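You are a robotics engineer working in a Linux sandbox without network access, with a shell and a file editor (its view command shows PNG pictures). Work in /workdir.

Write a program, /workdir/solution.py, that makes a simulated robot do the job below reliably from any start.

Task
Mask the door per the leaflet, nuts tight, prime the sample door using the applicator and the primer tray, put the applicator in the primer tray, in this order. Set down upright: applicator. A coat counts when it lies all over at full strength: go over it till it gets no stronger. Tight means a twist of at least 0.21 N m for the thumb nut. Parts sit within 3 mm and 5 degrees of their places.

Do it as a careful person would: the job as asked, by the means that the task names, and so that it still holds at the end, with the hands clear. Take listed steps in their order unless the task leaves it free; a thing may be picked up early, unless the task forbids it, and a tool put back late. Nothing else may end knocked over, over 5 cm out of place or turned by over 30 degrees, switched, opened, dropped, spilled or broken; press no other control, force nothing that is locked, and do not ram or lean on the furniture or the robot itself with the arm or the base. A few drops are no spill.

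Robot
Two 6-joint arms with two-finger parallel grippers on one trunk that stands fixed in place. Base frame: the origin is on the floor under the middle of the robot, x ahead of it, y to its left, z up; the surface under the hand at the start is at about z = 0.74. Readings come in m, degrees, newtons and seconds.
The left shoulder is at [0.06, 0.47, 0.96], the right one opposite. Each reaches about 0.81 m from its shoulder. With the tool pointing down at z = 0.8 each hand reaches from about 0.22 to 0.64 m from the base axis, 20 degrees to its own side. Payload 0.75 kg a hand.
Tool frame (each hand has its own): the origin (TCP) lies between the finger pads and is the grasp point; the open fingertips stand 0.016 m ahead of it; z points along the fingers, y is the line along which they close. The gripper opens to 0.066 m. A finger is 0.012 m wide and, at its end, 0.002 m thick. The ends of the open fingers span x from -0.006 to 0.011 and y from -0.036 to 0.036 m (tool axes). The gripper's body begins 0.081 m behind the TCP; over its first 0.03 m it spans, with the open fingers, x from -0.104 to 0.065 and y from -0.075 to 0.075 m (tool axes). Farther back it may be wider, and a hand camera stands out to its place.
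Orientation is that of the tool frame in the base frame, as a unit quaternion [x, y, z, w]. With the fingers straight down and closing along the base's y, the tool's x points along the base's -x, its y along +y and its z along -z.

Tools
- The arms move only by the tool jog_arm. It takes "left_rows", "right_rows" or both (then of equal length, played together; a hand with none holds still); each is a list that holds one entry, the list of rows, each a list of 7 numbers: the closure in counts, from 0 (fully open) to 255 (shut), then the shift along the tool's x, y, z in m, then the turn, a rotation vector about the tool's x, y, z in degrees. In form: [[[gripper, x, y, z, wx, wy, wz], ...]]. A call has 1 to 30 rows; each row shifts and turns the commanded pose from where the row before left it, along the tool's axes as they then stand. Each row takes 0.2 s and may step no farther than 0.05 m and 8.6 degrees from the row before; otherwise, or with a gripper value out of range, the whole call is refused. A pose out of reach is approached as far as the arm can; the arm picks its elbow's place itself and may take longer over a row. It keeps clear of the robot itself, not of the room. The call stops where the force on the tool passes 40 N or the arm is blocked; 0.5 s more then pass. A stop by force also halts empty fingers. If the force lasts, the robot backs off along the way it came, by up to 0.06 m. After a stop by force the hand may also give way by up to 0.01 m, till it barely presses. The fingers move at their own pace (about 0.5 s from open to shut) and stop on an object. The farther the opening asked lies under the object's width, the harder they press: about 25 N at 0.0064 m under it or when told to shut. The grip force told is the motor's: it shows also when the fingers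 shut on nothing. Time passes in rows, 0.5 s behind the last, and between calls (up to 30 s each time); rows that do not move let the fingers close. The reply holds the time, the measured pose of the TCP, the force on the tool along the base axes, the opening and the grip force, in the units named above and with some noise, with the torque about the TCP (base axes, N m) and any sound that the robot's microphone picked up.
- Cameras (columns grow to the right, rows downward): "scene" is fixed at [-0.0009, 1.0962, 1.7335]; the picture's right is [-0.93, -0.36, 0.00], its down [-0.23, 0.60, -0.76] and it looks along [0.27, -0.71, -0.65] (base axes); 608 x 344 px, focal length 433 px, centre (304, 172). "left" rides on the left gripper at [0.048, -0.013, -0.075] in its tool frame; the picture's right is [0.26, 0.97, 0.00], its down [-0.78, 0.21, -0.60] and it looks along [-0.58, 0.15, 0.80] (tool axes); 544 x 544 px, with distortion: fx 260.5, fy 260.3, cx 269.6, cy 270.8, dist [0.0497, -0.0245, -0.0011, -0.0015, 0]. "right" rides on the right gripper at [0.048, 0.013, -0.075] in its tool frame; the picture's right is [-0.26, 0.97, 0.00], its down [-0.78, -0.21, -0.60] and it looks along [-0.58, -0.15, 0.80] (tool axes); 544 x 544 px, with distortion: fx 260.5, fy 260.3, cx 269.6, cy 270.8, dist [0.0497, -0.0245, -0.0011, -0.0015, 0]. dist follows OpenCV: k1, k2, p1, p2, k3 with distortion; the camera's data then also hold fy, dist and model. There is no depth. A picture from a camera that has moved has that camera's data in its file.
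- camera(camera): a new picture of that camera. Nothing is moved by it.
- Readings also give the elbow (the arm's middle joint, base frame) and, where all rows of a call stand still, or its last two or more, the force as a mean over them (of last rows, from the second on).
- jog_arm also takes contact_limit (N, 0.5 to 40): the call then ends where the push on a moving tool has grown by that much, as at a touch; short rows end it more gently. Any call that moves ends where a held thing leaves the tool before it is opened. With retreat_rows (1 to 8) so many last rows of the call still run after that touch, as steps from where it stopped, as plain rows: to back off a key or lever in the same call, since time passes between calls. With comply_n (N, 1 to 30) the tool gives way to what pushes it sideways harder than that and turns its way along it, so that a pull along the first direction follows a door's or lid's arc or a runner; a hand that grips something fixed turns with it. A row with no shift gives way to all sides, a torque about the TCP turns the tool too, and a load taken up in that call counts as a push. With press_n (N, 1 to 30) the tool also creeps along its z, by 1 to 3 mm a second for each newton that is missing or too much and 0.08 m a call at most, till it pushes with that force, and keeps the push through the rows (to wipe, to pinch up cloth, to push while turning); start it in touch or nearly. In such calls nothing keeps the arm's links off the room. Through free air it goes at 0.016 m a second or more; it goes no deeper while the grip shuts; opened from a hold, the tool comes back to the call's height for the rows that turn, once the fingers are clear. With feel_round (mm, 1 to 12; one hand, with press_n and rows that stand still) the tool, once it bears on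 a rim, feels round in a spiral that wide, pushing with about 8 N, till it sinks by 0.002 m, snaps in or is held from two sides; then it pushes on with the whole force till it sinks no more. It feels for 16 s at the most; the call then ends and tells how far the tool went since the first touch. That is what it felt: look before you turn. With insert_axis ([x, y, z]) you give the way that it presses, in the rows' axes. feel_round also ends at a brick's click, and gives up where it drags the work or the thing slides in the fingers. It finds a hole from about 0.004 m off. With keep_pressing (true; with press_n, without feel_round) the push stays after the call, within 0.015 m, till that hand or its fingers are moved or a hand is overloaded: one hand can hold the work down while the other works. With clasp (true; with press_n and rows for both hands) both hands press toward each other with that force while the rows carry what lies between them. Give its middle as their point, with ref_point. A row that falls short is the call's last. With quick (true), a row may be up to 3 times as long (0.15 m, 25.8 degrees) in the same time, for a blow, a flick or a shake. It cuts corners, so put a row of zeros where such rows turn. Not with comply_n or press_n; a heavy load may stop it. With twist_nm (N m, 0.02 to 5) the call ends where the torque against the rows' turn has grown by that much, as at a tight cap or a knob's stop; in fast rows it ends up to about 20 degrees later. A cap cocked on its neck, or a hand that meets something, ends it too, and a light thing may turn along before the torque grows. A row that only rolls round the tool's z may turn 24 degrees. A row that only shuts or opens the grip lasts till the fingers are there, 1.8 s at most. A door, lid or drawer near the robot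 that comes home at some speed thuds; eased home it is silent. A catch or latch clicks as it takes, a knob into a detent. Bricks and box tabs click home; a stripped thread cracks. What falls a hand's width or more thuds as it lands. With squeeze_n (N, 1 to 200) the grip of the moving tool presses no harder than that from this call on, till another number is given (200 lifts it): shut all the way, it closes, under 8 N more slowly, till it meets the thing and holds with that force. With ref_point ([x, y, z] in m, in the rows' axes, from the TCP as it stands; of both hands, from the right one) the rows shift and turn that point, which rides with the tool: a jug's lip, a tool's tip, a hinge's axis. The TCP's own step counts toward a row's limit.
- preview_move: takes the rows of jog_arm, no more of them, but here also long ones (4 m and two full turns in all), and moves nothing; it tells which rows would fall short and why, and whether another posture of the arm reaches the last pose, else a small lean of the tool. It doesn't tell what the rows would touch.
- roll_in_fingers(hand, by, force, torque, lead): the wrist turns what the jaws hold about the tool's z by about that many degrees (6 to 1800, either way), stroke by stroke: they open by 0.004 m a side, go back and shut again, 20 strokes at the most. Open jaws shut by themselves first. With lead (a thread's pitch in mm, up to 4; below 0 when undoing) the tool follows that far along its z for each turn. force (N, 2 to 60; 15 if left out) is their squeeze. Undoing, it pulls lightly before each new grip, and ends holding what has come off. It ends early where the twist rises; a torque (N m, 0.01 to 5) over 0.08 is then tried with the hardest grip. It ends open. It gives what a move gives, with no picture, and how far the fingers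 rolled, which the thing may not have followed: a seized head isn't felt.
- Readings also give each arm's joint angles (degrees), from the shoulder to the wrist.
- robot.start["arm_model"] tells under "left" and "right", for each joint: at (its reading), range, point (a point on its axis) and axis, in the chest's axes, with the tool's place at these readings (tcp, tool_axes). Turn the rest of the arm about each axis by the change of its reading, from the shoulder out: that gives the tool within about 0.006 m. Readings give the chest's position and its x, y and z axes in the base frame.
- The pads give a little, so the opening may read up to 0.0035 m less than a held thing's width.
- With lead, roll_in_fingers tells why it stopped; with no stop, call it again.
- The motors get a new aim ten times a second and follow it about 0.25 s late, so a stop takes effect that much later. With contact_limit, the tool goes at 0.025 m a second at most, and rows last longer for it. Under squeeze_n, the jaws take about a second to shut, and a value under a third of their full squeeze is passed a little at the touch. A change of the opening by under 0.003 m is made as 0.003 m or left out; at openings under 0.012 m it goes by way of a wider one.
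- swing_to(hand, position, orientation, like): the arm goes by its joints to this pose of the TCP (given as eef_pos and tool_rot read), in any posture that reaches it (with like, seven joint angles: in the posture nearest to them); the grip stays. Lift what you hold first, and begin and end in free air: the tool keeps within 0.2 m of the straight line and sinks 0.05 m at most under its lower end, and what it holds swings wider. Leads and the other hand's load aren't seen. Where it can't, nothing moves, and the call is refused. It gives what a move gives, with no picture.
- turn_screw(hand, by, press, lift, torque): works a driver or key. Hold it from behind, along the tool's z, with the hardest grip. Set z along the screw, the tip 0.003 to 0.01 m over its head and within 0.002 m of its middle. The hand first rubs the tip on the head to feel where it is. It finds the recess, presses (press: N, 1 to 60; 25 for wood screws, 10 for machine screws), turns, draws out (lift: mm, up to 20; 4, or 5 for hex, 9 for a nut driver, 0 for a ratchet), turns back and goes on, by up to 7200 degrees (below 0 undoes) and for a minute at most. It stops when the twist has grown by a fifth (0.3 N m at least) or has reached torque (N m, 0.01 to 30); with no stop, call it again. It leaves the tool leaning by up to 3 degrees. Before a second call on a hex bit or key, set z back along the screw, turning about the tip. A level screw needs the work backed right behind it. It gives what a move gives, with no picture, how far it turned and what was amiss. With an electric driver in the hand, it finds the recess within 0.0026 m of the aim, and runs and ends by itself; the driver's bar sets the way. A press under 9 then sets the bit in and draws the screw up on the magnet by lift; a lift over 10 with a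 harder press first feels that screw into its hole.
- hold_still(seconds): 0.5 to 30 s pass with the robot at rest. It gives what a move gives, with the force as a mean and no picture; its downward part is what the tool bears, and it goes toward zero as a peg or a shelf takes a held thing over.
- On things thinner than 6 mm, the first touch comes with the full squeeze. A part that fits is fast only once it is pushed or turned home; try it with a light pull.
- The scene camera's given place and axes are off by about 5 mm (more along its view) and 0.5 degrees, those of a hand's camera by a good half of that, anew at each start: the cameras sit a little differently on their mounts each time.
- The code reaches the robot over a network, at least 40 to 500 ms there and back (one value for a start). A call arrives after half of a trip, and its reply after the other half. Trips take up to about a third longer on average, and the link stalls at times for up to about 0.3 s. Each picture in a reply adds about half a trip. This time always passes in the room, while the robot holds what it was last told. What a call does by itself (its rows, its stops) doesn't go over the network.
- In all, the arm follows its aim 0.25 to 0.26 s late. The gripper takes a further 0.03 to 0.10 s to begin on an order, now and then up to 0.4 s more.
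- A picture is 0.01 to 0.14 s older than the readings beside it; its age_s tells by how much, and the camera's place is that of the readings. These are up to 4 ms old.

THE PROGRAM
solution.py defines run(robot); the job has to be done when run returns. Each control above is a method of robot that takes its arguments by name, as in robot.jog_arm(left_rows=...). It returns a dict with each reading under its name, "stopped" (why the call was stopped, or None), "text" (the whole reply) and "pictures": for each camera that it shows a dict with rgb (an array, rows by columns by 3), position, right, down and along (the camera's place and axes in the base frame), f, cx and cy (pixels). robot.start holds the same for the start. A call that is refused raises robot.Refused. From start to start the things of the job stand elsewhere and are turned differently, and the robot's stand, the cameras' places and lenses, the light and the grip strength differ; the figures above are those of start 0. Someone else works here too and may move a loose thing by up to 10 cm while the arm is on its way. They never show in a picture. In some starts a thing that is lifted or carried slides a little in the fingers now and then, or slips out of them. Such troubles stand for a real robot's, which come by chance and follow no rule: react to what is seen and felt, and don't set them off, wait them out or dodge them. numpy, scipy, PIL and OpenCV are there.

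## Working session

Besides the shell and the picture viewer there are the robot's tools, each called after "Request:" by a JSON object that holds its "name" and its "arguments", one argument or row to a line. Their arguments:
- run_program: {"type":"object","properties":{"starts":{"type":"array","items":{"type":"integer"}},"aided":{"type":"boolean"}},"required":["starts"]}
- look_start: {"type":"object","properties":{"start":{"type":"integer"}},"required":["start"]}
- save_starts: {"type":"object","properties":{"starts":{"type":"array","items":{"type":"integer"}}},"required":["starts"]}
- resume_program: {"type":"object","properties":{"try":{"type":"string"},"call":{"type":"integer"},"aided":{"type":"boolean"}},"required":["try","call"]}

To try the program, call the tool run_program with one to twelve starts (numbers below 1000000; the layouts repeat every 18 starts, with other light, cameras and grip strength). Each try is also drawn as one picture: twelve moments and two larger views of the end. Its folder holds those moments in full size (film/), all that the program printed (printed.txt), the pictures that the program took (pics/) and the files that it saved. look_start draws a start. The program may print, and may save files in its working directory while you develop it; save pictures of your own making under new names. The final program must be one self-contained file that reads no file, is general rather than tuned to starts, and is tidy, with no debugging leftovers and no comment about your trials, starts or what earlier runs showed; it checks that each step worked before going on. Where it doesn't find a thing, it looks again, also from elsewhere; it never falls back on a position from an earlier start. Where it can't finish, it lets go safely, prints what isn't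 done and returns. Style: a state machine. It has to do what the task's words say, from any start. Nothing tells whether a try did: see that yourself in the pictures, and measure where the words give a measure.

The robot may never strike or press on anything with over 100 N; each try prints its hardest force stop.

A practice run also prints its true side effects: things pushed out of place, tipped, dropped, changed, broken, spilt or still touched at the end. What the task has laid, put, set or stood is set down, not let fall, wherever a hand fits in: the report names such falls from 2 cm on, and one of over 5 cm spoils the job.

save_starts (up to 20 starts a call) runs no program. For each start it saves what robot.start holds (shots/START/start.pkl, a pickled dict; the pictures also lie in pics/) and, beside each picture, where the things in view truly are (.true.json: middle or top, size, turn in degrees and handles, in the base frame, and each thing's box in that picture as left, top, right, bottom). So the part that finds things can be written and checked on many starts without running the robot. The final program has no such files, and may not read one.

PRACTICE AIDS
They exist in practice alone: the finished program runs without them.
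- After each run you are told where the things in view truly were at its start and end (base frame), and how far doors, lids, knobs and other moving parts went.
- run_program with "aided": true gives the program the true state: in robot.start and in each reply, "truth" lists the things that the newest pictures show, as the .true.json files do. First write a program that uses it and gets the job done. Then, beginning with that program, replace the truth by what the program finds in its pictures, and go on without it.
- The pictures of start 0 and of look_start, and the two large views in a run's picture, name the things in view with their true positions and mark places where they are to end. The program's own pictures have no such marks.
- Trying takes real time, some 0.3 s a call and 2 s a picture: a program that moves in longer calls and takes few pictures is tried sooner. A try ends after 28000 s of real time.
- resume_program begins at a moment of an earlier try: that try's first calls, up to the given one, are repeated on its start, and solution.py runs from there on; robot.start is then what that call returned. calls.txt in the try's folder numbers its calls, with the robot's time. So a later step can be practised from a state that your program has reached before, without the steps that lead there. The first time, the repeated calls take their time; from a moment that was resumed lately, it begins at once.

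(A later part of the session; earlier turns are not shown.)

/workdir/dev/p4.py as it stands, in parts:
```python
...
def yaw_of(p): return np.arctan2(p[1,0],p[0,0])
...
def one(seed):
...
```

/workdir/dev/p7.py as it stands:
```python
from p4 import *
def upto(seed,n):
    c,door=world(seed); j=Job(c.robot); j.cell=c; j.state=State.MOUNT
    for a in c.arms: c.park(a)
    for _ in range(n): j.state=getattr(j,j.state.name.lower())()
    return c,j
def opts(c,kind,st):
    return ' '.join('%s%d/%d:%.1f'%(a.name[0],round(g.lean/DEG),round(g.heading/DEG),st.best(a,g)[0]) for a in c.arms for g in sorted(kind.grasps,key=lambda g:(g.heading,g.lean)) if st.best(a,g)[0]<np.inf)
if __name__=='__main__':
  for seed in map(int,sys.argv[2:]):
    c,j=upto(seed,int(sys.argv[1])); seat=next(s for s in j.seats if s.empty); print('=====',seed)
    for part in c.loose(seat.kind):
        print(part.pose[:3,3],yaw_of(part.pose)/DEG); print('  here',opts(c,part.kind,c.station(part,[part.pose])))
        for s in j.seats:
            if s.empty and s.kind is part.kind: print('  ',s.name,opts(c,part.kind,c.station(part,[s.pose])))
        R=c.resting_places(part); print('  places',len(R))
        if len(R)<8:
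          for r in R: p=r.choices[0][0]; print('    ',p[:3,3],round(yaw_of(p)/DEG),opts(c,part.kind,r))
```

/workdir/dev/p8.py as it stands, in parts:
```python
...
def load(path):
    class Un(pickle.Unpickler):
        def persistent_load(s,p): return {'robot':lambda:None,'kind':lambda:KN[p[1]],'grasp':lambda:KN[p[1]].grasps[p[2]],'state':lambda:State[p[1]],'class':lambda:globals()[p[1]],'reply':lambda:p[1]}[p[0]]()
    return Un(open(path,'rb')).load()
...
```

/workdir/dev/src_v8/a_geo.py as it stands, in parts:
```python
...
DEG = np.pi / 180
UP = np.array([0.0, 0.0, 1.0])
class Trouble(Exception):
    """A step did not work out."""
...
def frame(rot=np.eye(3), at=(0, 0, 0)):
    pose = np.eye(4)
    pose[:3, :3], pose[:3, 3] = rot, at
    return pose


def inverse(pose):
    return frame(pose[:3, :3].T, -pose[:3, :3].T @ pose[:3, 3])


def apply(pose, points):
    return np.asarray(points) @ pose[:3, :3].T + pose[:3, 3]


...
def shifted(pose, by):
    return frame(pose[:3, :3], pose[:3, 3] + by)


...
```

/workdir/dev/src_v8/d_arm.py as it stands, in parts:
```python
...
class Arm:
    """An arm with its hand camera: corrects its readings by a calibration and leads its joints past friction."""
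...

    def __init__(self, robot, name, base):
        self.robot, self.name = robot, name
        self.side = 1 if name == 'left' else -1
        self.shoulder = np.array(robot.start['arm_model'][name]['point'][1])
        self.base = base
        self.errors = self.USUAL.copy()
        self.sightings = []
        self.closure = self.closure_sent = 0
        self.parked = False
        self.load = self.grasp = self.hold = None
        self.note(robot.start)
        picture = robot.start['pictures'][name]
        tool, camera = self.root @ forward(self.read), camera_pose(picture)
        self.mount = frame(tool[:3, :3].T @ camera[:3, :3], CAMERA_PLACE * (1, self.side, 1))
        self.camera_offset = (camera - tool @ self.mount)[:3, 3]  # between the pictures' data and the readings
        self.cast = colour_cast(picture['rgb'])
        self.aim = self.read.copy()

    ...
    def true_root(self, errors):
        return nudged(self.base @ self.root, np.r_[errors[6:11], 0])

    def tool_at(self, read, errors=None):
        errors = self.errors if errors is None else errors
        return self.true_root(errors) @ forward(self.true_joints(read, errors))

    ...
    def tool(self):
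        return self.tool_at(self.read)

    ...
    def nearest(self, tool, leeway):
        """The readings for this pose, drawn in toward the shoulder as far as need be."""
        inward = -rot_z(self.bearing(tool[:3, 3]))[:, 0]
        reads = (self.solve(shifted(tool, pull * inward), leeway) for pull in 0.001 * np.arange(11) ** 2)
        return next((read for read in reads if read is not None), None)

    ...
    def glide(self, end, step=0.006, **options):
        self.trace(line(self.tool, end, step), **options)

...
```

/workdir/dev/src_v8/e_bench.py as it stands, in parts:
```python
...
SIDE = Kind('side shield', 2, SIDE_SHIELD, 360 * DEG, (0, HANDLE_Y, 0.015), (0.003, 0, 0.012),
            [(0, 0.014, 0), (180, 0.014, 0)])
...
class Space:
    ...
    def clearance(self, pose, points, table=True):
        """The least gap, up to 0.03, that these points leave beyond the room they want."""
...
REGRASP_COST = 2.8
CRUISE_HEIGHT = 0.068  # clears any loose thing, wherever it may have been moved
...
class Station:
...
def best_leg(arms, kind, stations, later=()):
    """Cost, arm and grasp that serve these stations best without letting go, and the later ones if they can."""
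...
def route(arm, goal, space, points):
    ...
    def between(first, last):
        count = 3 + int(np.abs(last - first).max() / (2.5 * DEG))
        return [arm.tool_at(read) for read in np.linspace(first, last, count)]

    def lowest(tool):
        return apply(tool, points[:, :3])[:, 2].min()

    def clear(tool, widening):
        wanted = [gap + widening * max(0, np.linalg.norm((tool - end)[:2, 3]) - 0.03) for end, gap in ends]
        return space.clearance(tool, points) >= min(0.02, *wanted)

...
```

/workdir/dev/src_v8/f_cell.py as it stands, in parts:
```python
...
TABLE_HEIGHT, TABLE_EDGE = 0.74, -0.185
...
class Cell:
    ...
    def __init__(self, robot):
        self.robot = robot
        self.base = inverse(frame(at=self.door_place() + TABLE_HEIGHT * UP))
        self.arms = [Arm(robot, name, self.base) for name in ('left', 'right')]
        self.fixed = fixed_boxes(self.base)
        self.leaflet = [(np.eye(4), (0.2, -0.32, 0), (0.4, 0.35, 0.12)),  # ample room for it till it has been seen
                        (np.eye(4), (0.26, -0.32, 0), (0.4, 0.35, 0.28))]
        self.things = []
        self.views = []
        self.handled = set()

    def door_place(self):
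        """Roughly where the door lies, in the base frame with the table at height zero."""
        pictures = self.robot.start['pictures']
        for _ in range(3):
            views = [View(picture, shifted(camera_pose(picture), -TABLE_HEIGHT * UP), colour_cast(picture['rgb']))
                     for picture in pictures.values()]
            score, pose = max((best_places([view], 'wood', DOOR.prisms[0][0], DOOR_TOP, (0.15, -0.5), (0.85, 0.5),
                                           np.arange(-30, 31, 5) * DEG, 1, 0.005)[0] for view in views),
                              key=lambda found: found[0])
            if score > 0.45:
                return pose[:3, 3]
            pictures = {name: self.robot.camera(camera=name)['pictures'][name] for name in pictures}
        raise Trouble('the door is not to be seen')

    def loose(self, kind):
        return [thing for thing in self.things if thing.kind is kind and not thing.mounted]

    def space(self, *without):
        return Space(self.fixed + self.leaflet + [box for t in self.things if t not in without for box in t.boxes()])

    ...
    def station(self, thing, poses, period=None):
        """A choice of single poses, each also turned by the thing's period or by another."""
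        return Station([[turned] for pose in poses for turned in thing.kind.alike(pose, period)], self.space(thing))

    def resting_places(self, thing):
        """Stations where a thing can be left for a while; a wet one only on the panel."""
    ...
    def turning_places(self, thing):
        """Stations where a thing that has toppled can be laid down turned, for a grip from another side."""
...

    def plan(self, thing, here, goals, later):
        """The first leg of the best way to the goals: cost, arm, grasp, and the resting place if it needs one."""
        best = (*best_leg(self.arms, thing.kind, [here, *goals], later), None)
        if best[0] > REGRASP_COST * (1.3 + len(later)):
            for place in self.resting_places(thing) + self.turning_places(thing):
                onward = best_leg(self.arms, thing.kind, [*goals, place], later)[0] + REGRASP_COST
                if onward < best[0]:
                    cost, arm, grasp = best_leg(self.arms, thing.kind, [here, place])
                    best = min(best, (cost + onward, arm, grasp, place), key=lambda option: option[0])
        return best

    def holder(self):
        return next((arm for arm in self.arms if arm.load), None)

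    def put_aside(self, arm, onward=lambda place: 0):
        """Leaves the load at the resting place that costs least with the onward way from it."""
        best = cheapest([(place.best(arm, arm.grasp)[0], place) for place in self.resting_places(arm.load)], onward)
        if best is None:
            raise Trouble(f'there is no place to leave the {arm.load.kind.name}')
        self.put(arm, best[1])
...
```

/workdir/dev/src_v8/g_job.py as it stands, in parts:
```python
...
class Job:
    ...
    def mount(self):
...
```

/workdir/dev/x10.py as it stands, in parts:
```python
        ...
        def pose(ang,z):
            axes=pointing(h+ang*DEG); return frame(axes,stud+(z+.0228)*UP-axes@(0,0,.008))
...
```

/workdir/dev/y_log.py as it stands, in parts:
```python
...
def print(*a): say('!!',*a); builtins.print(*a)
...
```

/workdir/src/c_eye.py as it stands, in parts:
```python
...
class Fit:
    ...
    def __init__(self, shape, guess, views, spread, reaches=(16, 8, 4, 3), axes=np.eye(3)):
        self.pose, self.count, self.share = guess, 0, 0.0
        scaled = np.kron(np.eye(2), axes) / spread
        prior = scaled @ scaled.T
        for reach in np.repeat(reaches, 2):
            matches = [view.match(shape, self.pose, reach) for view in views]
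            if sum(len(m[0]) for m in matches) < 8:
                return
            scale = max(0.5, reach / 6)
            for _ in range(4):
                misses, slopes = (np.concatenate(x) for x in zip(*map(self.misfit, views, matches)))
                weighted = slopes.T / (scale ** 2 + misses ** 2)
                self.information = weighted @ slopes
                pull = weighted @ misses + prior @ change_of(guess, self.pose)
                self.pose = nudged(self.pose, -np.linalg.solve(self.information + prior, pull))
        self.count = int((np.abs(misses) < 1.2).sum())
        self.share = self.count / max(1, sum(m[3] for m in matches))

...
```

```bash
cd /workdir/dev && cat util.py | head -30 && time python3 p4.py - 30 19 53
```

```text
import sys,glob,pickle,time; sys.path.insert(0,'/workdir/src')
from d_arm import *
np.set_printoptions(precision=3,suppress=True,linewidth=170)
def mkview(rgb,pose,cast,tool=None,width=.066,name='left'):
    v=View(dict(rgb=rgb,f=260.5,fy=260.3,cx=269.6,cy=270.8),pose,cast)
    if tool is not None: v.blind|=grown(v.cover([apply(tool,s) for s in finger_solids(width)]),9)
    return v
def crop(v,centre,half,size=400,items=(),gamma=.7,label=''):
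    c,d=v.project(np.array(centre)); h=half/d*v.focal[0]; k=size/(2*h)
    A=np.array([[-k,0,size/2+k*c[0]],[0,-k,size/2+k*c[1]]])
    im=cv2.warpAffine(v.rgb,A,(size,size),flags=cv2.INTER_CUBIC); im=(255*(im/255.)**gamma).astype(np.uint8)[:,:,::-1].copy()
    for P,col in items:
        px=v.project(P)[0] if P.shape[1]==3 else P
        for p in px@A[:,:2].T+A[:,2]:
            if np.abs(p).max()<5000: cv2.circle(im,(int(p[0]*4),int(p[1]*4)),4,col,-1,cv2.LINE_AA,2)
    cv2.putText(im,label,(3,14),0,.45,(0,0,255)); return im
def grid(ps,cols,out='/workdir/view/a.png'):
    ps=list(ps)
    while len(ps)%cols: ps.append(np.full_like(ps[0],255))
    cv2.imwrite(out,np.vstack([np.hstack(ps[i:i+cols]) for i in range(0,len(ps),cols)]))
def unpack(d):
    if d['rgb'].ndim<3: d['rgb']=cv2.imdecode(d['rgb'],1)
    v=View(dict(rgb=d['rgb'],f=d['focal'][0],fy=d['focal'][1],cx=d['centre'][0],cy=d['centre'][1]),d['pose'],d['cast'])
    v.blind=np.unpackbits(d['blind'])[:544*544].reshape(544,544)>0; v.blind=grown(~grown(~v.blind,15),15)|(grown(d['rgb'].max(2)==0,7)&~grown(~grown(np.pad(np.zeros((500,500),bool),22,constant_values=True),3),1)); v.d=d; return v
30 door 0.445 0.08 BAD MOUNT: there is no free way for the right arm @ route < travel < hover < thread_on seen 1 e:L0 e:R-14 s:L14 s:L-7 t:L28 t:R42 6s 
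      e(0.48 0.30 13) s(0.44 0.39 7) s(0.47 0.57 39) e(0.43 -0.24 167) p(0.49 -0.38 144) a(0.30 -0.37 174) t(0.42 -0.09 0) t(0.70 -0.21 0) [4. 3. 2. 3. 2. 1. 5. 3.]
19 door 0.495 -0.02 BAD MOUNT: the side shield cannot be brought to its place @ fetch < mount < one seen 1 e:L14 e:R-14 2s 
      e(0.44 0.17 7) s(0.56 0.31 171) s(0.51 0.49 -47) e(0.47 -0.34 -119) p(0.71 -0.37 64) a(0.33 -0.27 -145) t(0.33 -0.09 0) t(0.64 -0.30 0) [3. 3. 2. 2. 1. 3. 3. 3.]
53 door 0.495 -0.02 BAD MOUNT: the side shield cannot be brought to its place @ fetch < mount < one seen 1 e:L14 e:R7 1s 
      e(0.53 0.19 -11) s(0.59 0.30 -176) s(0.59 0.49 126) e(0.56 -0.27 173) p(0.68 -0.50 117) a(0.34 -0.51 143) t(0.50 -0.48 0) t(0.44 -0.46 0) [5. 3. 2. 2. 2. 1. 2. 2.]
real	0m6.970s
user	0m10.497s
sys	0m0.240s
```

```bash
cd /workdir/dev && cat > p10.py <<'E'
from p7 import *
import e_bench
c,j=upto(int(sys.argv[1]),int(sys.argv[2]))
import f_cell
_route=f_cell.route
def route2(arm,goal,space,points):
    try: return _route(arm,goal,space,points)
    except Trouble:
        print('from',arm.tool[:3,3],arm.read/DEG,'gap',space.clearance(arm.tool,points)); last=arm.nearest(goal,4*DEG); print('to',goal[:3,3],last/DEG,'gap',space.clearance(goal,points))
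        low=lambda t:apply(t,points[:,:3])[:,2].min()
        for h in np.arange(.09,.42,.024):
            up,over=(arm.nearest(shifted(e,(h-e[2,3])*UP),4*DEG) for e in(arm.tool,goal))
            if up is None or over is None: print('%.2f'%h,up,over); continue
            s=''
            for a,b in itertools.pairwise([arm.read,up,over,last]):
                T=[arm.tool_at(r) for r in np.linspace(a,b,14)]
                s+=' | '+' '.join('%2d'%(1000*space.clearance(t,points)) for t in T)
            print('%.2f'%h,'low %.3f'%min(low(arm.tool_at(r)) for r in np.linspace(up,over,20)),s)
        raise
f_cell.route=route2
try: j.mount()
except Trouble as e: print(e)
E
python3 p10.py 30 5
```

```text
from [ 0.25  -0.296  0.06 ] [ 17.939  56.519  59.021  31.864  27.021 -43.398] gap 0.01979838328059528
to [-0.112 -0.001  0.1  ] [ 74.42   46.242  71.766 -50.091  44.938  87.212] gap 0.02022306325933062
0.09 low 0.027  | 19 19 19 19 19 19 19 19 19 19 19 19 19 19 | 19 -1 -16 -11 14 10 -2 -2 -1  0  5 -1  0 10 | 10 11 11 12 13 14 14 15 16 17 17 18 19 20
0.11 low 0.052  | 19 19 19 19 19 19 19 19 19 19 19 20 21 21 | 21  8 -14 -1 24 23 16 16  6 18 29 15 22 30 | 30 30 30 30 29 28 27 26 25 24 23 22 21 20
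0.14 low 0.078  | 19 19 19 19 19 18 18 19 20 21 22 23 25 27 | 27  8 -9  7 30 30 30 30 30 30 30 30 30 30 | 30 30 30 30 30 30 30 30 30 30 28 26 23 20
0.16 low 0.103  | 19 19 18 18 18 18 19 20 21 23 26 29 30 30 | 30  9 -3 17 30 30 30 30 30 30 30 30 30 30 | 30 30 30 30 30 30 30 30 30 30 30 29 24 20
0.19 low 0.128  | 19 19 18 18 17 18 19 21 24 27 30 30 30 30 | 30  9  4 27 30 30 30 30 30 30 30 30 30 30 | 30 30 30 30 30 30 30 30 30 30 30 30 26 20
0.21 low 0.153  | 19 18 17 17 17 18 20 24 28 30 30 30 30 30 | 30 14 14 30 30 30 30 30 30 30 30 30 30 30 | 30 30 30 30 30 30 30 30 30 30 30 30 28 20
0.23 low 0.179  | 19 18 17 16 16 18 22 26 30 30 30 30 30 30 | 30 18 23 30 30 30 30 30 30 30 30 30 30 30 | 30 30 30 30 30 30 30 30 30 30 30 30 30 20
0.26 low 0.204  | 19 17 16 15 16 19 23 29 30 30 30 30 30 30 | 30 25 30 30 30 30 30 30 30 30 30 30 30 30 | 30 30 30 30 30 30 30 30 30 30 30 30 30 20
0.28 low 0.229  | 19 17 15 14 15 19 25 28 28 30 30 30 30 30 | 30 30 30 30 30 30 30 30 30 30 30 30 30 30 | 30 30 30 30 30 30 30 30 30 30 30 30 30 20
0.31 low 0.255  | 19 16 13 12 13 18 24 24 25 26 29 30 30 30 | 30 30 30 30 30 30 30 30 30 30 30 30 30 30 | 30 30 30 30 30 30 30 30 30 30 30 30 30 20
0.33 low 0.280  | 19 16 13 12 16 23 23 24 25 28 30 30 30 30 | 30 30 30 30 30 30 30 30 30 30 30 30 30 30 | 30 30 30 30 30 30 30 30 30 30 30 30 30 20
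0.35 low 0.303  | 19 16 14 16 22 26 26 27 30 30 30 30 30 30 | 30 30 30 30 30 30 30 30 30 30 30 30 30 30 | 30 30 30 30 30 30 30 30 30 30 30 30 30 20
0.38 low 0.329  | 19 16 14 17 25 25 26 27 30 30 30 30 30 30 | 30 30 30 30 30 30 30 30 30 30 30 30 30 30 | 30 30 30 30 30 30 30 30 30 30 30 30 30 20
0.40 low 0.353  | 19 16 14 19 25 25 26 30 30 30 30 30 30 30 | 30 30 30 30 30 30 30 30 30 30 30 30 30 30 | 30 30 30 30 30 30 30 30 30 30 30 30 30 20
there is no free way for the right arm
```

```bash
cd /workdir/dev && cat lay.py | head -40; python3 p7.py 2 19 53
```

```text
import json,glob,numpy as np
def layout(s):
    seen={}
    for f in glob.glob(f'/workdir/shots/{s}/pics/*.true.json'):
        for t in json.load(open(f))['things']:
            if 'centre' in t: seen[(t['name'],tuple(t['centre']))]=t
    return sorted(seen.values(),key=lambda t:(t['name'],-t['centre'][1]))
if __name__=='__main__':
  for s in range(18):
    print(s,' | '.join('%s %.2f %.2f %d'%(t['name'].replace(' ','')[:5],*t['centre'][:2],t['yaw']) for t in layout(s)))
===== 19
[0.069 0.325 0.   ] 171.86322279655582
  here l-28/0:3.2 l-14/180:2.1 l-7/180:0.7 l0/180:0.4 l7/180:0.3 l14/180:0.3 l21/180:0.6 l28/180:2.2 l49/180:5.4
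   far side shield r-42/0:2.8 r42/180:3.0
   near side shield l-42/0:0.5 l-35/0:0.5 l-28/0:0.5 l-21/0:0.7 l-14/0:1.1 l-7/0:4.1 l14/180:1.3 l21/180:0.7 l28/180:0.5 l35/180:0.5 l42/180:0.5 r0/0:1.5 r7/0:0.6 r14/0:0.4 r21/0:0.4 r28/0:0.4 r35/0:0.4 r42/0:0.4 r-42/180:0.4 r-35/180:0.4 r-28/180:0.4 r-21/180:0.4 r-14/180:0.5 r-7/180:0.7 r0/180:1.3
  places 36
[0.019 0.506 0.   ] -47.38407797647926
  here l-42/0:1.4 l-35/0:0.6 l-28/0:0.4 l-21/0:0.3 l-14/0:0.2 l-7/0:0.2 l0/0:0.2 l7/0:0.2 l14/0:0.3 l21/0:0.4 l28/0:0.4 l35/0:0.4 l42/0:0.4 l49/0:0.6 l56/0:1.4 l-42/180:0.4 l-35/180:0.4 l-28/180:0.4 l-21/180:0.4 l-14/180:0.3 l-7/180:0.2 l0/180:0.2 l7/180:0.3 l14/180:0.3 l21/180:0.4 l28/180:0.6 l35/180:0.8 l42/180:1.3 l49/180:2.6
   far side shield r-42/0:2.8 r42/180:3.0
   near side shield l-42/0:0.5 l-35/0:0.5 l-28/0:0.5 l-21/0:0.7 l-14/0:1.1 l-7/0:4.1 l14/180:1.3 l21/180:0.7 l28/180:0.5 l35/180:0.5 l42/180:0.5 r0/0:1.5 r7/0:0.6 r14/0:0.4 r21/0:0.4 r28/0:0.4 r35/0:0.4 r42/0:0.4 r-42/180:0.4 r-35/180:0.4 r-28/180:0.4 r-21/180:0.4 r-14/180:0.5 r-7/180:0.7 r0/180:1.3
  places 24
===== 53
[0.096 0.324 0.   ] -176.31741681583375
  here l-42/0:2.4 l-35/0:2.8 l-28/0:1.2 l-21/0:0.7 l-14/0:0.8 l-7/0:1.1 l0/0:1.6 l7/0:2.4 l-7/180:1.2 l0/180:0.5 l7/180:0.4 l14/180:0.3 l21/180:0.5 l28/180:1.0 l35/180:2.6 l42/180:2.4 l49/180:1.2 l56/180:1.8
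   far side shield r-42/0:2.5 r42/180:2.7
   near side shield l-42/0:0.5 l-35/0:0.5 l-28/0:0.5 l-21/0:0.6 l-14/0:1.0 l-7/0:3.0 l14/180:1.1 l21/180:0.6 l28/180:0.5 l35/180:0.5 l42/180:0.5 r0/0:1.4 r7/0:0.6 r14/0:0.4 r21/0:0.4 r28/0:0.4 r35/0:0.4 r42/0:0.4 r-42/180:0.4 r-35/180:0.4 r-28/180:0.4 r-21/180:0.4 r-14/180:0.5 r-7/180:0.7 r0/180:1.3
  places 34
[0.091 0.509 0.   ] 126.62809634912662
  here l-42/0:0.5 l-35/0:0.4 l-28/0:0.3 l-21/0:0.3 l-14/0:0.3 l-7/0:0.4 l0/0:0.4 l7/0:0.6 l14/0:1.1 l21/0:2.4 l-21/180:3.0 l-14/180:1.2 l-7/180:0.6 l0/180:0.4 l7/180:0.4 l14/180:0.3 l21/180:0.3 l28/180:0.3 l35/180:0.4 l42/180:0.4 l49/180:0.4 l56/180:0.9
   far side shield r-42/0:2.5 r42/180:2.7
   near side shield l-42/0:0.5 l-35/0:0.5 l-28/0:0.5 l-21/0:0.6 l-14/0:1.0 l-7/0:3.0 l14/180:1.1 l21/180:0.6 l28/180:0.5 l35/180:0.5 l42/180:0.5 r0/0:1.4 r7/0:0.6 r14/0:0.4 r21/0:0.4 r28/0:0.4 r35/0:0.4 r42/0:0.4 r-42/180:0.4 r-35/180:0.4 r-28/180:0.4 r-21/180:0.4 r-14/180:0.5 r-7/180:0.7 r0/180:1.3
  places 26
```

```bash
cd /workdir && ls shots | head -3; ls shots/1000 shots/1000/pics; python3 - <<'E'
import json,glob
for s in range(1000,1018):
    d={}
    for f in glob.glob(f'shots/{s}/**/*.true.json',recursive=True):
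        j=json.load(open(f))
        items=j if isinstance(j,list) else j.get('things',j)
        for t in (items if isinstance(items,list) else items.values()):
            d[t['name']]=t
    if s==1000: print(json.dumps(list(d.values())[0])[:500], list(d))
    print(s%18,' '.join('%s(%.2f %.2f %s)'%(n[:6],*(t.get('middle') or t.get('top'))[:2],round(t.get('turn',t.get('turn_deg',0)) or 0)) for n,t in sorted(d.items())))
E
```

```text
0
1
10
shots/1000:
pics
start.pkl

shots/1000/pics:
000_left.json
000_left.png
000_left.true.json
000_right.json
000_right.png
000_right.true.json
000_scene.json
000_scene.png
000_scene.true.json
{"name": "end shield", "centre": [0.422, -0.128, 0.75], "size": [0.05, 0.244, 0.021], "yaw": -89.0, "tilt": 0, "foot_top_z": [0.74, 0.761], "box": [24, 4, 107, 199]} ['end shield', 'side shield', 'thumb nut', 'applicator', 'sample door', 'primer tray', 'mask tray', 'leaflet']Traceback (most recent call last):
  File "<stdin>", line 10, in <module>
  File "<stdin>", line 10, in <genexpr>
TypeError: 'NoneType' object is not subscriptable
```

```bash
cd /workdir/dev && python3 lay.py
```

```text
0 appli 0.33 -0.05 97 | endsh 0.54 0.16 -96 | endsh 0.57 -0.24 97 | prime 0.36 -0.28 86 | sampl 0.49 -0.02 -90 | sides 0.45 0.46 103 | sides 0.49 0.27 2 | thumb 0.52 -0.40 -41 | thumb 0.61 -0.45 -11
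1 appli 0.34 -0.29 -69 | endsh 0.55 0.37 -91 | endsh 0.38 -0.11 -174 | leafl 0.76 0.10 -89 | prime 0.52 -0.06 27 | sampl 0.45 0.18 -90 | sides 0.45 0.62 155 | sides 0.47 0.46 -4 | thumb 0.29 -0.15 -74 | thumb 0.49 -0.31 23
2 appli 0.28 -0.17 23 | endsh 0.42 0.32 -92 | endsh 0.35 -0.06 -80 | leafl 0.69 0.13 -95 | prime 0.48 -0.18 -90 | sampl 0.40 0.13 -90 | sides 0.38 0.62 29 | sides 0.38 0.42 -1 | thumb 0.67 -0.17 -67 | thumb 0.39 -0.30 -116
3 appli 0.51 -0.44 -83 | endsh 0.56 0.27 95 | endsh 0.49 -0.12 -90 | prime 0.71 -0.20 102 | sampl 0.49 0.08 -90 | sides 0.46 0.57 27 | sides 0.53 0.37 0 | thumb 0.47 -0.20 -98 | thumb 0.43 -0.40 98
4 appli 0.45 -0.36 130 | endsh 0.41 0.35 -88 | endsh 0.43 -0.03 -91 | prime 0.46 -0.23 174 | sampl 0.45 0.13 -90 | sides 0.44 0.63 -39 | sides 0.57 0.45 -3 | thumb 0.28 0.09 -22 | thumb 0.42 -0.12 -175
5 appli 0.29 0.01 -81 | endsh 0.45 0.38 -91 | endsh 0.46 -0.05 -68 | leafl 0.75 0.20 -80 | prime 0.42 -0.29 -142 | sampl 0.45 0.18 -90 | sides 0.54 0.62 11 | sides 0.46 0.47 -3 | thumb 0.46 -0.17 -111 | thumb 0.30 -0.25 -176
6 appli 0.37 -0.41 8 | endsh 0.43 0.19 -90 | endsh 0.49 -0.21 -92 | leafl 0.71 0.09 -81 | prime 0.74 -0.31 -95 | sampl 0.45 -0.02 -90 | sides 0.46 0.49 -23 | sides 0.42 0.31 -164 | thumb 0.28 -0.04 -79 | thumb 0.32 -0.18 54
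7 appli 0.45 -0.18 -6 | endsh 0.48 0.26 -91 | endsh 0.44 -0.10 -90 | prime 0.55 -0.31 -115 | sampl 0.45 0.08 -90 | sides 0.50 0.53 -8 | sides 0.49 0.37 -5 | thumb 0.31 -0.28 54 | thumb 0.37 -0.30 -108
8 appli 0.50 -0.40 -87 | endsh 0.58 0.23 -92 | endsh 0.48 -0.18 -82 | prime 0.66 -0.40 41 | sampl 0.49 0.03 -90 | sides 0.51 0.52 -176 | sides 0.44 0.34 8 | thumb 0.46 -0.27 -46 | thumb 0.40 -0.41 -160
9 appli 0.39 -0.12 72 | endsh 0.47 0.29 -107 | endsh 0.29 -0.25 -179 | leafl 0.75 0.02 -85 | prime 0.54 -0.31 73 | sampl 0.45 0.08 -90 | sides 0.46 0.52 1 | sides 0.56 0.40 0 | thumb 0.37 -0.22 160 | thumb 0.43 -0.24 -79
10 appli 0.32 -0.24 140 | endsh 0.38 0.29 -90 | endsh 0.42 -0.13 -89 | prime 0.51 -0.23 93 | sampl 0.45 0.08 -90 | sides 0.46 0.53 -22 | sides 0.46 0.39 -1 | thumb 0.31 -0.06 17 | thumb 0.60 -0.23 -94
11 appli 0.36 -0.28 -123 | endsh 0.50 0.22 -97 | endsh 0.46 -0.17 -101 | prime 0.49 -0.32 88 | sampl 0.49 0.03 -90 | sides 0.58 0.53 -2 | sides 0.55 0.33 2 | thumb 0.60 -0.26 112 | thumb 0.61 -0.38 3
12 appli 0.35 -0.21 38 | endsh 0.46 0.32 -94 | endsh 0.45 -0.09 -90 | prime 0.43 -0.31 91 | sampl 0.45 0.13 -90 | sides 0.50 0.60 50 | sides 0.48 0.41 4 | thumb 0.27 0.04 -19 | thumb 0.33 -0.02 -165
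13 appli 0.54 -0.32 135 | endsh 0.43 0.27 81 | endsh 0.43 -0.13 -96 | leafl 0.71 0.09 -81 | prime 0.41 -0.36 106 | sampl 0.45 0.08 -90 | sides 0.40 0.55 -34 | sides 0.41 0.38 -2 | thumb 0.53 -0.21 -130 | thumb 0.27 -0.33 170
14 appli 0.31 -0.16 -87 | endsh 0.41 0.31 -88 | endsh 0.51 -0.12 -93 | prime 0.62 -0.27 -79 | sampl 0.45 0.13 -90 | sides 0.48 0.59 -57 | sides 0.42 0.41 2 | thumb 0.47 -0.27 73 | thumb 0.47 -0.36 159
15 appli 0.32 -0.41 94 | endsh 0.40 0.28 -89 | endsh 0.42 -0.20 2 | prime 0.55 -0.23 170 | sampl 0.40 0.08 -90 | sides 0.46 0.53 21 | sides 0.37 0.36 -2 | thumb 0.34 -0.20 -19 | thumb 0.32 -0.27 -144
16 appli 0.24 -0.16 -26 | endsh 0.38 0.21 97 | endsh 0.42 -0.16 -84 | prime 0.50 -0.29 -117 | sampl 0.40 0.03 -90 | sides 0.39 0.50 47 | sides 0.43 0.31 4 | thumb 0.39 -0.27 26 | thumb 0.35 -0.40 168
17 appli 0.33 -0.20 77 | endsh 0.52 0.28 -94 | endsh 0.49 -0.12 -93 | prime 0.62 -0.23 -90 | sampl 0.49 0.08 -90 | sides 0.48 0.55 -54 | sides 0.47 0.37 2 | thumb 0.30 0.05 -104
```

```bash
cd /workdir/dev && cat > p11.py <<'E'
from p7 import *
for seed in map(int,sys.argv[1:]):
    c,j=upto(seed,2); seat=next(s for s in j.seats if s.empty); print('=====',seed,[a.true_root(a.errors)[:3,3] for a in c.arms])
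    part=c.loose(SIDE)[0]; goal=c.station(part,[seat.pose])
    for r in c.resting_places(part):
        p=r.choices[0][0]
        on=best_leg(c.arms,SIDE,[goal,r])
        if on[0]<np.inf or p[2,3]>.01: print('    ',p[:3,3],round(yaw_of(p)/DEG),on[0],opts(c,part.kind,r))
E
python3 p11.py 19 53
```

```text
===== 19 [array([-0.435,  0.493,  0.222]), array([-0.432, -0.448,  0.223])]
     [-0.05 -0.34  0.  ] 0 4.301475595048671 r-42/0:1.0 r-35/0:0.5 r-28/0:0.3 r-21/0:0.2 r-14/0:0.2 r-7/0:0.2 r0/0:0.2 r7/0:0.4 r14/0:1.2 r-42/180:1.5 r-14/180:2.1 r-7/180:2.8
     [-0.05 -0.34  0.  ] 30 4.51184366007576 r-42/0:1.3 r-35/0:0.6 r-28/0:0.3 r-21/0:0.2 r-14/0:0.2 r-7/0:0.2 r0/0:0.2 r7/0:0.3 r14/0:0.9 r35/0:2.2 r42/0:3.6 r-42/180:1.0 r-35/180:1.7 r-14/180:1.3 r-7/180:1.2 r0/180:2.1
     [-0.05 -0.34  0.  ] 60 4.039648457874695 r-42/0:0.8 r-35/0:0.4 r-28/0:0.3 r-21/0:0.2 r-14/0:0.2 r-7/0:0.2 r0/0:0.2 r7/0:0.3 r14/0:0.4 r21/0:0.5 r28/0:0.5 r35/0:0.5 r42/0:0.5 r49/0:0.7 r56/0:1.8 r-42/180:0.4 r-35/180:0.4 r-28/180:0.5 r-21/180:0.5 r-14/180:0.4 r-7/180:0.3 r0/180:0.3 r7/180:0.3 r14/180:0.4 r21/180:0.5 r28/180:0.6 r35/180:0.8 r42/180:1.1 r49/180:1.6 r56/180:3.4
     [-0.05 -0.34  0.  ] 90 3.680682689522543 r-42/0:0.4 r-35/0:0.2 r-28/0:0.2 r-21/0:0.2 r-14/0:0.2 r-7/0:0.2 r0/0:0.2 r7/0:0.2 r14/0:0.2 r21/0:0.2 r28/0:0.2 r35/0:0.3 r42/0:0.3 r49/0:0.4 r56/0:0.9 r-42/180:0.3 r-35/180:0.2 r-28/180:0.2 r-21/180:0.2 r-14/180:0.2 r-7/180:0.2 r0/180:0.2 r7/180:0.2 r14/180:0.2 r21/180:0.2 r28/180:0.3 r35/180:0.3 r42/180:0.5 r49/180:0.6 r56/180:1.2
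     [-0.05 -0.34  0.  ] 180 4.123831077051898 r-42/0:0.9 r-35/0:1.7 r-14/0:1.2 r-7/0:1.1 r0/0:1.8 r7/0:2.8 r-42/180:1.2 r-35/180:0.6 r-28/180:0.3 r-21/180:0.2 r-14/180:0.2 r-7/180:0.2 r0/180:0.2 r7/180:0.3 r14/180:0.9 r35/180:2.3
     [-0.05 -0.34  0.  ] -150 5.898493129283516 r-42/0:2.6 r-14/0:2.2 r-42/180:1.1 r-35/180:0.5 r-28/180:0.3 r-21/180:0.2 r-14/180:0.2 r-7/180:0.2 r0/180:0.2 r7/180:0.4 r14/180:1.2
     [-0.05 -0.34  0.  ] -120 3.7362385905172237 r-42/0:0.5 r-35/0:0.5 r-28/0:0.7 r-21/0:0.8 r-14/0:0.6 r-7/0:0.4 r0/0:0.3 r7/0:0.4 r14/0:0.5 r21/0:0.6 r28/0:0.8 r35/0:1.0 r42/0:1.2 r49/0:1.5 r56/0:2.6 r-42/180:0.6 r-35/180:0.3 r-28/180:0.2 r-21/180:0.2 r-14/180:0.2 r-7/180:0.2 r0/180:0.2 r7/180:0.3 r14/180:0.6 r21/180:0.8 r28/180:0.8 r35/180:0.6 r42/180:0.7 r49/180:1.6
     [-0.05 -0.34  0.  ] -90 3.566656528829168 r-42/0:0.3 r-35/0:0.2 r-28/0:0.2 r-21/0:0.3 r-14/0:0.3 r-7/0:0.3 r0/0:0.2 r7/0:0.2 r14/0:0.2 r21/0:0.2 r28/0:0.3 r35/0:0.4 r42/0:0.5 r49/0:1.1 r-42/180:0.3 r-35/180:0.2 r-28/180:0.2 r-21/180:0.2 r-14/180:0.2 r-7/180:0.2 r0/180:0.2 r7/180:0.3 r14/180:0.3 r21/180:0.3 r28/180:0.3 r35/180:0.3 r42/180:0.4 r49/180:0.5 r56/180:1.1
     [ 0.03 -0.34  0.  ] 90 4.436211041001943 r-42/0:1.2 r-35/0:0.7 r-28/0:0.5 r-21/0:0.4 r-14/0:0.3 r-7/0:0.3 r0/0:0.2 r7/0:0.2 r14/0:0.2 r21/0:0.3 r28/0:0.3 r35/0:0.3 r42/0:0.4 r49/0:0.5 r56/0:1.0 r-42/180:0.5 r-35/180:0.3 r-28/180:0.3 r-21/180:0.3 r-14/180:0.2 r-7/180:0.2 r0/180:0.2 r7/180:0.3 r14/180:0.3 r21/180:0.4 r28/180:0.5 r35/180:0.7 r42/180:1.0 r49/180:1.8
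     [ 0.03 -0.34  0.  ] 120 3.684441986303317 r-42/0:0.4 r-35/0:0.3 r-28/0:0.3 r-21/0:0.3 r-14/0:0.2 r-7/0:0.2 r0/0:0.2 r7/0:0.3 r14/0:0.3 r21/0:0.4 r28/0:0.5 r35/0:0.8 r42/0:1.3 r49/0:2.6 r-42/180:1.5 r-35/180:0.8 r-28/180:0.5 r-21/180:0.4 r-14/180:0.3 r-7/180:0.3 r0/180:0.2 r7/180:0.2 r14/180:0.2 r21/180:0.3 r28/180:0.3 r35/180:0.3 r42/180:0.4 r49/180:0.4 r56/180:0.9
     [ 0.03 -0.34  0.  ] -120 3.6904617988988875 r-42/0:0.4 r-35/0:0.4 r-28/0:0.4 r-21/0:0.4 r-14/0:0.3 r-7/0:0.3 r0/0:0.3 r7/0:0.3 r14/0:0.4 r21/0:0.6 r28/0:0.8 r35/0:1.3 r42/0:2.7 r-42/180:3.2 r-35/180:1.2 r-28/180:0.6 r-21/180:0.4 r-14/180:0.3 r-7/180:0.2 r0/180:0.2 r7/180:0.2 r14/180:0.3 r21/180:0.4 r28/180:0.4 r35/180:0.4 r42/180:0.4 r49/180:0.5 r56/180:1.0
     [ 0.03 -0.34  0.  ] -90 3.612645015998605 r-42/0:0.4 r-35/0:0.2 r-28/0:0.2 r-21/0:0.2 r-14/0:0.2 r-7/0:0.2 r0/0:0.2 r7/0:0.2 r14/0:0.2 r21/0:0.3 r28/0:0.3 r35/0:0.4 r42/0:0.6 r49/0:0.8 r56/0:1.7 r-42/180:0.6 r-35/180:0.4 r-28/180:0.3 r-21/180:0.2 r-14/180:0.2 r-7/180:0.2 r0/180:0.2 r7/180:0.2 r14/180:0.2 r21/180:0.2 r28/180:0.2 r35/180:0.3 r42/180:0.3 r49/180:0.4 r56/180:0.9
     [ 0.03 -0.34  0.  ] -60 3.958664139589365 r-42/0:0.7 r-35/0:0.4 r-28/0:0.3 r-21/0:0.2 r-14/0:0.2 r-7/0:0.2 r0/0:0.2 r7/0:0.2 r14/0:0.2 r21/0:0.2 r28/0:0.2 r35/0:0.3 r42/0:0.3 r49/0:0.4 r56/0:0.8 r-42/180:0.3 r-35/180:0.2 r-28/180:0.2 r-21/180:0.2 r-14/180:0.2 r-7/180:0.2 r0/180:0.2 r7/180:0.2 r14/180:0.2 r21/180:0.3 r28/180:0.3 r35/180:0.5 r42/180:0.7 r49/180:1.0 r56/180:2.1
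     [ 0.03 -0.21  0.  ] 180 4.131895528480258 r-42/0:0.9 r-35/0:1.0 r-28/0:0.7 r-21/0:0.5 r-14/0:0.4 r-7/0:0.5 r0/0:0.7 r7/0:1.0 r14/0:1.9 r-14/180:1.7 r-7/180:0.7 r0/180:0.4 r7/180:0.3 r14/180:0.3 r21/180:0.4 r28/180:0.7 r35/180:0.9 r42/180:0.8 r49/180:0.6 r56/180:1.1
     [0.    0.    0.048] 90 inf l-42/0:1.4 l-35/0:2.2 l35/180:2.7 l42/180:1.5 l49/180:1.2 r21/0:2.0 r28/0:0.9 r35/0:0.7 r42/0:0.6 r49/0:0.6 r-42/180:0.6 r-35/180:0.6 r-28/180:0.9 r-21/180:1.6
     [0.    0.    0.048] -90 3.605823500940876 l21/0:2.3 l28/0:0.9 l35/0:0.6 l42/0:0.6 l49/0:0.6 l-42/180:0.5 l-35/180:0.6 l-28/180:0.9 l-21/180:1.8 r-42/0:0.3 r-35/0:0.3 r-28/0:0.4 r-21/0:0.5 r-14/0:0.8 r-7/0:1.9 r7/180:2.7 r14/180:0.8 r21/180:0.5 r28/180:0.4 r35/180:0.3 r42/180:0.3 r49/180:0.4
===== 53 [array([-0.431,  0.493,  0.221]), array([-0.429, -0.45 ,  0.222])]
     [-0.05 -0.34  0.  ] 0 3.8663802188237972 r-42/0:0.9 r-35/0:0.5 r-28/0:0.3 r-21/0:0.2 r-14/0:0.2 r-7/0:0.2 r0/0:0.2 r7/0:0.4 r14/0:1.4 r-42/180:1.5 r-14/180:2.1 r-7/180:1.9 r0/180:3.0
     [-0.05 -0.34  0.  ] 30 4.056303196263383 r-42/0:1.1 r-35/0:0.5 r-28/0:0.3 r-21/0:0.2 r-14/0:0.2 r-7/0:0.2 r0/0:0.2 r7/0:0.4 r14/0:1.1 r42/0:3.0 r-42/180:1.4 r-14/180:1.6 r-7/180:1.8
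     [-0.05 -0.34  0.  ] 150 3.357633714117448 r-42/0:0.4 r-35/0:0.4 r-28/0:0.5 r-21/0:0.6 r-14/0:0.4 r-7/0:0.3 r0/0:0.3 r7/0:0.3 r14/0:0.3 r21/0:0.4 r28/0:0.5 r35/0:0.6 r42/0:0.9 r49/0:1.3 r56/0:2.7 r-42/180:0.7 r-35/180:0.4 r-28/180:0.3 r-21/180:0.2 r-14/180:0.2 r-7/180:0.2 r0/180:0.2 r7/180:0.3 r14/180:0.4 r21/180:0.5 r28/180:0.6 r35/180:0.5 r42/180:0.5 r49/180:0.8 r56/180:2.1
     [-0.05 -0.34  0.  ] 180 3.8480183165038446 r-42/0:0.9 r-35/0:2.0 r-14/0:1.3 r-7/0:0.9 r0/0:1.2 r7/0:1.8 r14/0:2.5 r21/0:3.1 r-42/180:1.1 r-35/180:0.5 r-28/180:0.3 r-21/180:0.2 r-14/180:0.2 r-7/180:0.2 r0/180:0.2 r7/180:0.4 r14/180:1.0
     [-0.05 -0.34  0.  ] -150 5.5444499190508845 r-42/0:2.6 r-14/0:3.1 r-42/180:1.0 r-35/180:0.5 r-28/180:0.3 r-21/180:0.2 r-14/180:0.2 r-7/180:0.2 r0/180:0.2 r7/180:0.4 r14/180:1.5
     [-0.05 -0.34  0.  ] -30 3.4510968275385077 r-42/0:0.5 r-35/0:0.3 r-28/0:0.2 r-21/0:0.2 r-14/0:0.2 r-7/0:0.2 r0/0:0.2 r7/0:0.4 r14/0:0.6 r21/0:0.9 r28/0:0.8 r35/0:0.7 r42/0:0.8 r49/0:2.1 r-42/180:0.5 r-35/180:0.6 r-28/180:0.8 r-21/180:0.9 r-14/180:0.7 r-7/180:0.4 r0/180:0.3 r7/180:0.3 r14/180:0.4 r21/180:0.5 r28/180:0.6 r35/180:0.7 r42/180:1.2 r56/180:2.2
     [-0.05 -0.26  0.  ] 0 4.382334457671794 r-42/0:1.5 r-35/0:0.7 r-28/0:0.4 r-21/0:0.2 r-14/0:0.2 r-7/0:0.2 r0/0:0.2 r7/0:0.3 r14/0:0.7 r21/0:2.3 r35/0:2.0 r42/0:1.7 r-42/180:0.8 r-35/180:1.7 r-21/180:2.5 r-14/180:0.9 r-7/180:0.6 r0/180:0.7 r7/180:1.0 r14/180:1.3 r21/180:1.6 r28/180:2.0 r35/180:2.3 r42/180:2.9 r49/180:4.6
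     [-0.05 -0.26  0.  ] 30 5.895194513266915 r-42/0:3.0 r-35/0:1.0 r-28/0:0.5 r-21/0:0.3 r-14/0:0.2 r-7/0:0.2 r0/0:0.2 r7/0:0.3 r14/0:0.9
     [-0.05 -0.26  0.  ] 150 3.286252742528688 r-42/0:0.4 r-35/0:0.3 r-28/0:0.3 r-21/0:0.3 r-14/0:0.3 r-7/0:0.2 r0/0:0.2 r7/0:0.2 r14/0:0.3 r21/0:0.3 r28/0:0.4 r35/0:0.6 r42/0:0.9 r49/0:1.5 r56/0:3.5 r-42/180:0.9 r-35/180:0.5 r-28/180:0.3 r-21/180:0.2 r-14/180:0.2 r-7/180:0.2 r0/180:0.2 r7/180:0.2 r14/180:0.3 r21/180:0.3 r28/180:0.3 r35/180:0.3 r42/180:0.3 r49/180:0.4 r56/180:1.0
     [-0.05 -0.26  0.  ] 180 3.6358657443975106 r-42/0:0.7 r-35/0:1.3 r-28/0:2.1 r-21/0:1.3 r-14/0:0.6 r-7/0:0.4 r0/0:0.5 r7/0:0.6 r14/0:0.8 r21/0:1.0 r28/0:1.3 r35/0:1.7 r42/0:2.6 r-42/180:2.3 r-35/180:0.9 r-28/180:0.5 r-21/180:0.3 r-14/180:0.2 r-7/180:0.2 r0/180:0.2 r7/180:0.3 r14/180:0.5 r21/180:1.2 r28/180:2.0 r35/180:1.4 r42/180:1.0 r49/180:2.1
     [-0.05 -0.26  0.  ] -30 3.499934260826557 r-42/0:0.6 r-35/0:0.3 r-28/0:0.2 r-21/0:0.2 r-14/0:0.2 r-7/0:0.2 r0/0:0.2 r7/0:0.3 r14/0:0.4 r21/0:0.4 r28/0:0.4 r35/0:0.4 r42/0:0.4 r49/0:0.6 r56/0:1.5 r-42/180:0.4 r-35/180:0.3 r-28/180:0.4 r-21/180:0.4 r-14/180:0.4 r-7/180:0.3 r0/180:0.2 r7/180:0.2 r14/180:0.3 r21/180:0.3 r28/180:0.4 r35/180:0.5 r42/180:0.7 r49/180:1.0 r56/180:1.9
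     [-0.05 -0.21  0.  ] 0 5.587024039376568 r-42/0:2.7 r-35/0:1.0 r-28/0:0.5 r-21/0:0.3 r-14/0:0.2 r-7/0:0.2 r0/0:0.2 r7/0:0.3 r14/0:0.5 r21/0:1.1 r28/0:1.7 r35/0:1.3 r42/0:0.9 r49/0:1.7 r-42/180:0.7 r-35/180:1.2 r-28/180:1.8 r-21/180:1.2 r-14/180:0.6 r-7/180:0.4 r0/180:0.4 r7/180:0.6 r14/180:0.7 r21/180:1.0 r28/180:1.2 r35/180:1.6 r42/180:2.8
     [-0.05 -0.21  0.  ] 180 3.5547253789033064 r-42/0:0.6 r-35/0:0.9 r-28/0:1.0 r-21/0:0.7 r-14/0:0.4 r-7/0:0.3 r0/0:0.4 r7/0:0.4 r14/0:0.6 r21/0:0.8 r28/0:1.1 r35/0:1.9 r-35/180:1.8 r-28/180:0.8 r-21/180:0.4 r-14/180:0.3 r-7/180:0.2 r0/180:0.2 r7/180:0.2 r14/180:0.4 r21/180:0.6 r28/180:1.0 r35/180:0.9 r42/180:0.7 r49/180:0.8 r56/180:2.2
     [ 0.03 -0.34  0.  ] 180 4.614961126525946 r-42/0:1.7 r-21/0:1.5 r-14/0:0.9 r-7/0:1.3 r0/0:1.9 r7/0:2.6 r14/0:3.2 r-28/180:2.2 r-21/180:0.8 r-14/180:0.4 r-7/180:0.3 r0/180:0.2 r7/180:0.2 r14/180:0.4 r21/180:1.2 r42/180:2.2
     [ 0.03 -0.26  0.  ] 150 3.3452874829700807 r-42/0:0.4 r-35/0:0.3 r-28/0:0.3 r-21/0:0.3 r-14/0:0.3 r-7/0:0.3 r0/0:0.3 r7/0:0.4 r14/0:0.6 r21/0:1.0 r28/0:2.0 r-28/180:2.5 r-21/180:1.0 r-14/180:0.6 r-7/180:0.4 r0/180:0.3 r7/180:0.3 r14/180:0.3 r21/180:0.3 r28/180:0.3 r35/180:0.3 r42/180:0.3 r49/180:0.4 r56/180:0.8
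     [ 0.03 -0.26  0.  ] 180 4.145751158477077 r-42/0:1.2 r-35/0:2.1 r-28/0:1.5 r-21/0:0.7 r-14/0:0.5 r-7/0:0.5 r0/0:0.7 r7/0:1.0 r14/0:1.4 r21/0:2.3 r-21/180:1.9 r-14/180:0.7 r-7/180:0.4 r0/180:0.3 r7/180:0.3 r14/180:0.3 r21/180:0.6 r28/180:1.4 r35/180:2.0 r42/180:1.3 r49/180:1.0 r56/180:2.3
     [0.    0.    0.048] 90 inf l-42/0:1.2 l-35/0:1.7 l35/180:2.0 l42/180:1.2 l49/180:1.1 r21/0:1.8 r28/0:0.9 r35/0:0.6 r42/0:0.6 r49/0:0.6 r-42/180:0.5 r-35/180:0.6 r-28/180:0.8 r-21/180:1.4
     [0.    0.    0.048] -90 3.2790173116291013 l21/0:1.8 l28/0:0.8 l35/0:0.6 l42/0:0.5 l49/0:0.5 l-42/180:0.5 l-35/180:0.6 l-28/180:0.8 l-21/180:1.4 r-42/0:0.4 r-35/0:0.4 r-28/0:0.4 r-21/0:0.5 r-14/0:0.7 r-7/0:1.8 r7/180:2.5 r14/180:0.8 r21/180:0.5 r28/180:0.4 r35/180:0.3 r42/180:0.4 r49/180:0.4
```

```bash
cd /workdir && cp -r src dev/src_v9 && python3 - <<'E'
import re
p='src/e_bench.py'; s=open(p).read()
old=s[s.index("    def clear(tool, widening):"):]
new='''    def clear(tool, widening, ample):
        wanted = [gap + widening * max(0, np.linalg.norm((tool - end)[:2, 3]) - 0.03) for end, gap in ends]
        return space.clearance(tool, points) >= min(ample, *wanted)

    ends = [(tool, space.clearance(tool, points) - 0.002) for tool in (arm.tool, goal)]
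    last = arm.nearest(goal, 4 * DEG)
    if last is None:
        raise Trouble(f'the {arm.name} arm does not reach')
    hang = max(end[2, 3] - lowest(end) for end, _ in ends)
    demands = (0.2, 0.02), (0.05, 0.02), (0, 0.02), (0, 0.01)
    for demand, height in itertools.product(demands, np.arange(CRUISE_HEIGHT + hang, 0.42, 0.012)):
        up, over = (arm.nearest(shifted(end, (height - end[2, 3]) * UP), 4 * DEG) if end[2, 3] < height else read
                    for (end, _), read in zip(ends, (arm.read, last)))
        if up is not None and over is not None and min(map(lowest, between(up, over))) > CRUISE_HEIGHT - 0.006:
            legs = [(a, b) for a, b in itertools.pairwise([arm.read, up, over, last]) if a is not b]
            if all(clear(tool, *demand) for leg in legs for tool in between(*leg)):
                return [stop for _, stop in legs]
    raise Trouble(f'there is no free way for the {arm.name} arm')
'''
s=s.replace(old,new); open(p,'w').write(s)
p='src/f_cell.py'; s=open(p).read()
old=s[s.index("    def plan(self, thing, here, goals, later):"):s.index("    def holder(self):")]
new='''    def plan(self, thing, here, goals, later):
        """The first leg of the best way to the goals: cost, arm, grasp, and the resting place if it needs one."""
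        def by_way_of(onward, start, best=(np.inf, None, None, None)):
            for place, rest in onward.items():
                if rest + REGRASP_COST < best[0]:
                    cost, arm, grasp = best_leg(self.arms, thing.kind, [start, place])
                    best = min(best, (cost + rest + REGRASP_COST, arm, grasp, place), key=lambda option: option[0])
            return best

        best = (*best_leg(self.arms, thing.kind, [here, *goals], later), None)
        if best[0] > REGRASP_COST * (1.3 + len(later)):
            places = self.resting_places(thing) + self.turning_places(thing)
            onward = {place: best_leg(self.arms, thing.kind, [*goals, place], later)[0] for place in places}
            best = by_way_of(onward, here, best)
            if best[0] == np.inf:
                best = by_way_of({place: by_way_of(onward, place)[0] for place in places}, here)
        return best

'''
s=s.replace(old,new).replace("        for _ in range(3):\n            if not self.holder():","        for _ in range(4):\n            if not self.holder():"); open(p,'w').write(s)
E
cd dev; time python3 p4.py - 30 19 53; nohup python3 p4.py 0 300 > /tmp/p4a.txt 2>&1 &
```

```text
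30 door 0.445 0.08 ok seen 1 e:L0 e:R-14 s:L14 s:L-7 t:L28 t:R42 turnl119 turnl210 a:R-28 a:L21 a:R-28 25s 
19 door 0.495 -0.02 ok seen 1 e:L14 e:R-14 s:L7 s:L-35 s:R-42 s:L-21 t:R42 t:R21 turnr49 turnr210 a:R42 20s 
53 door 0.495 -0.02 ok seen 1 e:L14 e:R7 s:L7 s:L-35 s:R-42 s:L28 t:R-42 t:R7 turnr49 turnr210 a:R-35 16s 
real	0m37.847s
user	1m1.633s
sys	0m0.251s
```

```bash
cd /workdir && python3 - <<'E'
p='src/f_cell.py'; s=open(p).read()
s=s.replace('''        self.base = inverse(frame(at=self.door_place() + TABLE_HEIGHT * UP))
        self.arms = [Arm(robot, name, self.base) for name in ('left', 'right')]
''','''        self.arms = [Arm(robot, name) for name in ('left', 'right')]
        self.base = inverse(frame(at=self.door_place() + TABLE_HEIGHT * UP))
        for arm in self.arms:
            arm.base = self.base
''')
s=s.replace('''                return pose[:3, 3]
            pictures =''','''                return pose[:3, 3]
            for arm in self.arms:
                arm.glide(shifted(arm.tool, (0, 0.07 * arm.side, 0.02)))
            pictures =''')
open(p,'w').write(s)
p='src/d_arm.py'; s=open(p).read()
s=s.replace("def __init__(self, robot, name, base):","def __init__(self, robot, name):").replace("        self.base = base\n","        self.base = np.eye(4)  # becomes the base's pose in the work frame when the door has been found\n")
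open(p,'w').write(s)
E
grep -n "Arm(" dev/*.py | cut -c1-150 | tail -30; cat /tmp/p4a.txt | grep -c ok; grep -A1 BAD /tmp/p4a.txt
```

```text
dev/p1.py:8:    r=Rb(); r.start=pickle.load(open(f'../shots/{s}/start.pkl','rb')); arms=[Arm(r,h,base) for h in('left','right')]
dev/p2.py:8:    r=Rb(); r.start=pickle.load(open(f'../shots/{s}/start.pkl','rb')); c.arms=[Arm(r,h,c.base) for h in('left','right')]
dev/p4.py:34:    r=Rb(); r.start=pickle.load(open(f'../shots/{1000+seed%160}/start.pkl','rb')); c.robot=r; c.arms=[Arm(r,h,c.base) for h in('left','ri
dev/x2.py:5:    a=Arm(robot,'right',base)
dev/x3.py:6:    a=Arm(robot,'right',base)
dev/x_cal.py:8:    arms=[Arm(robot,h,base) for h in('left','right')]
2
```

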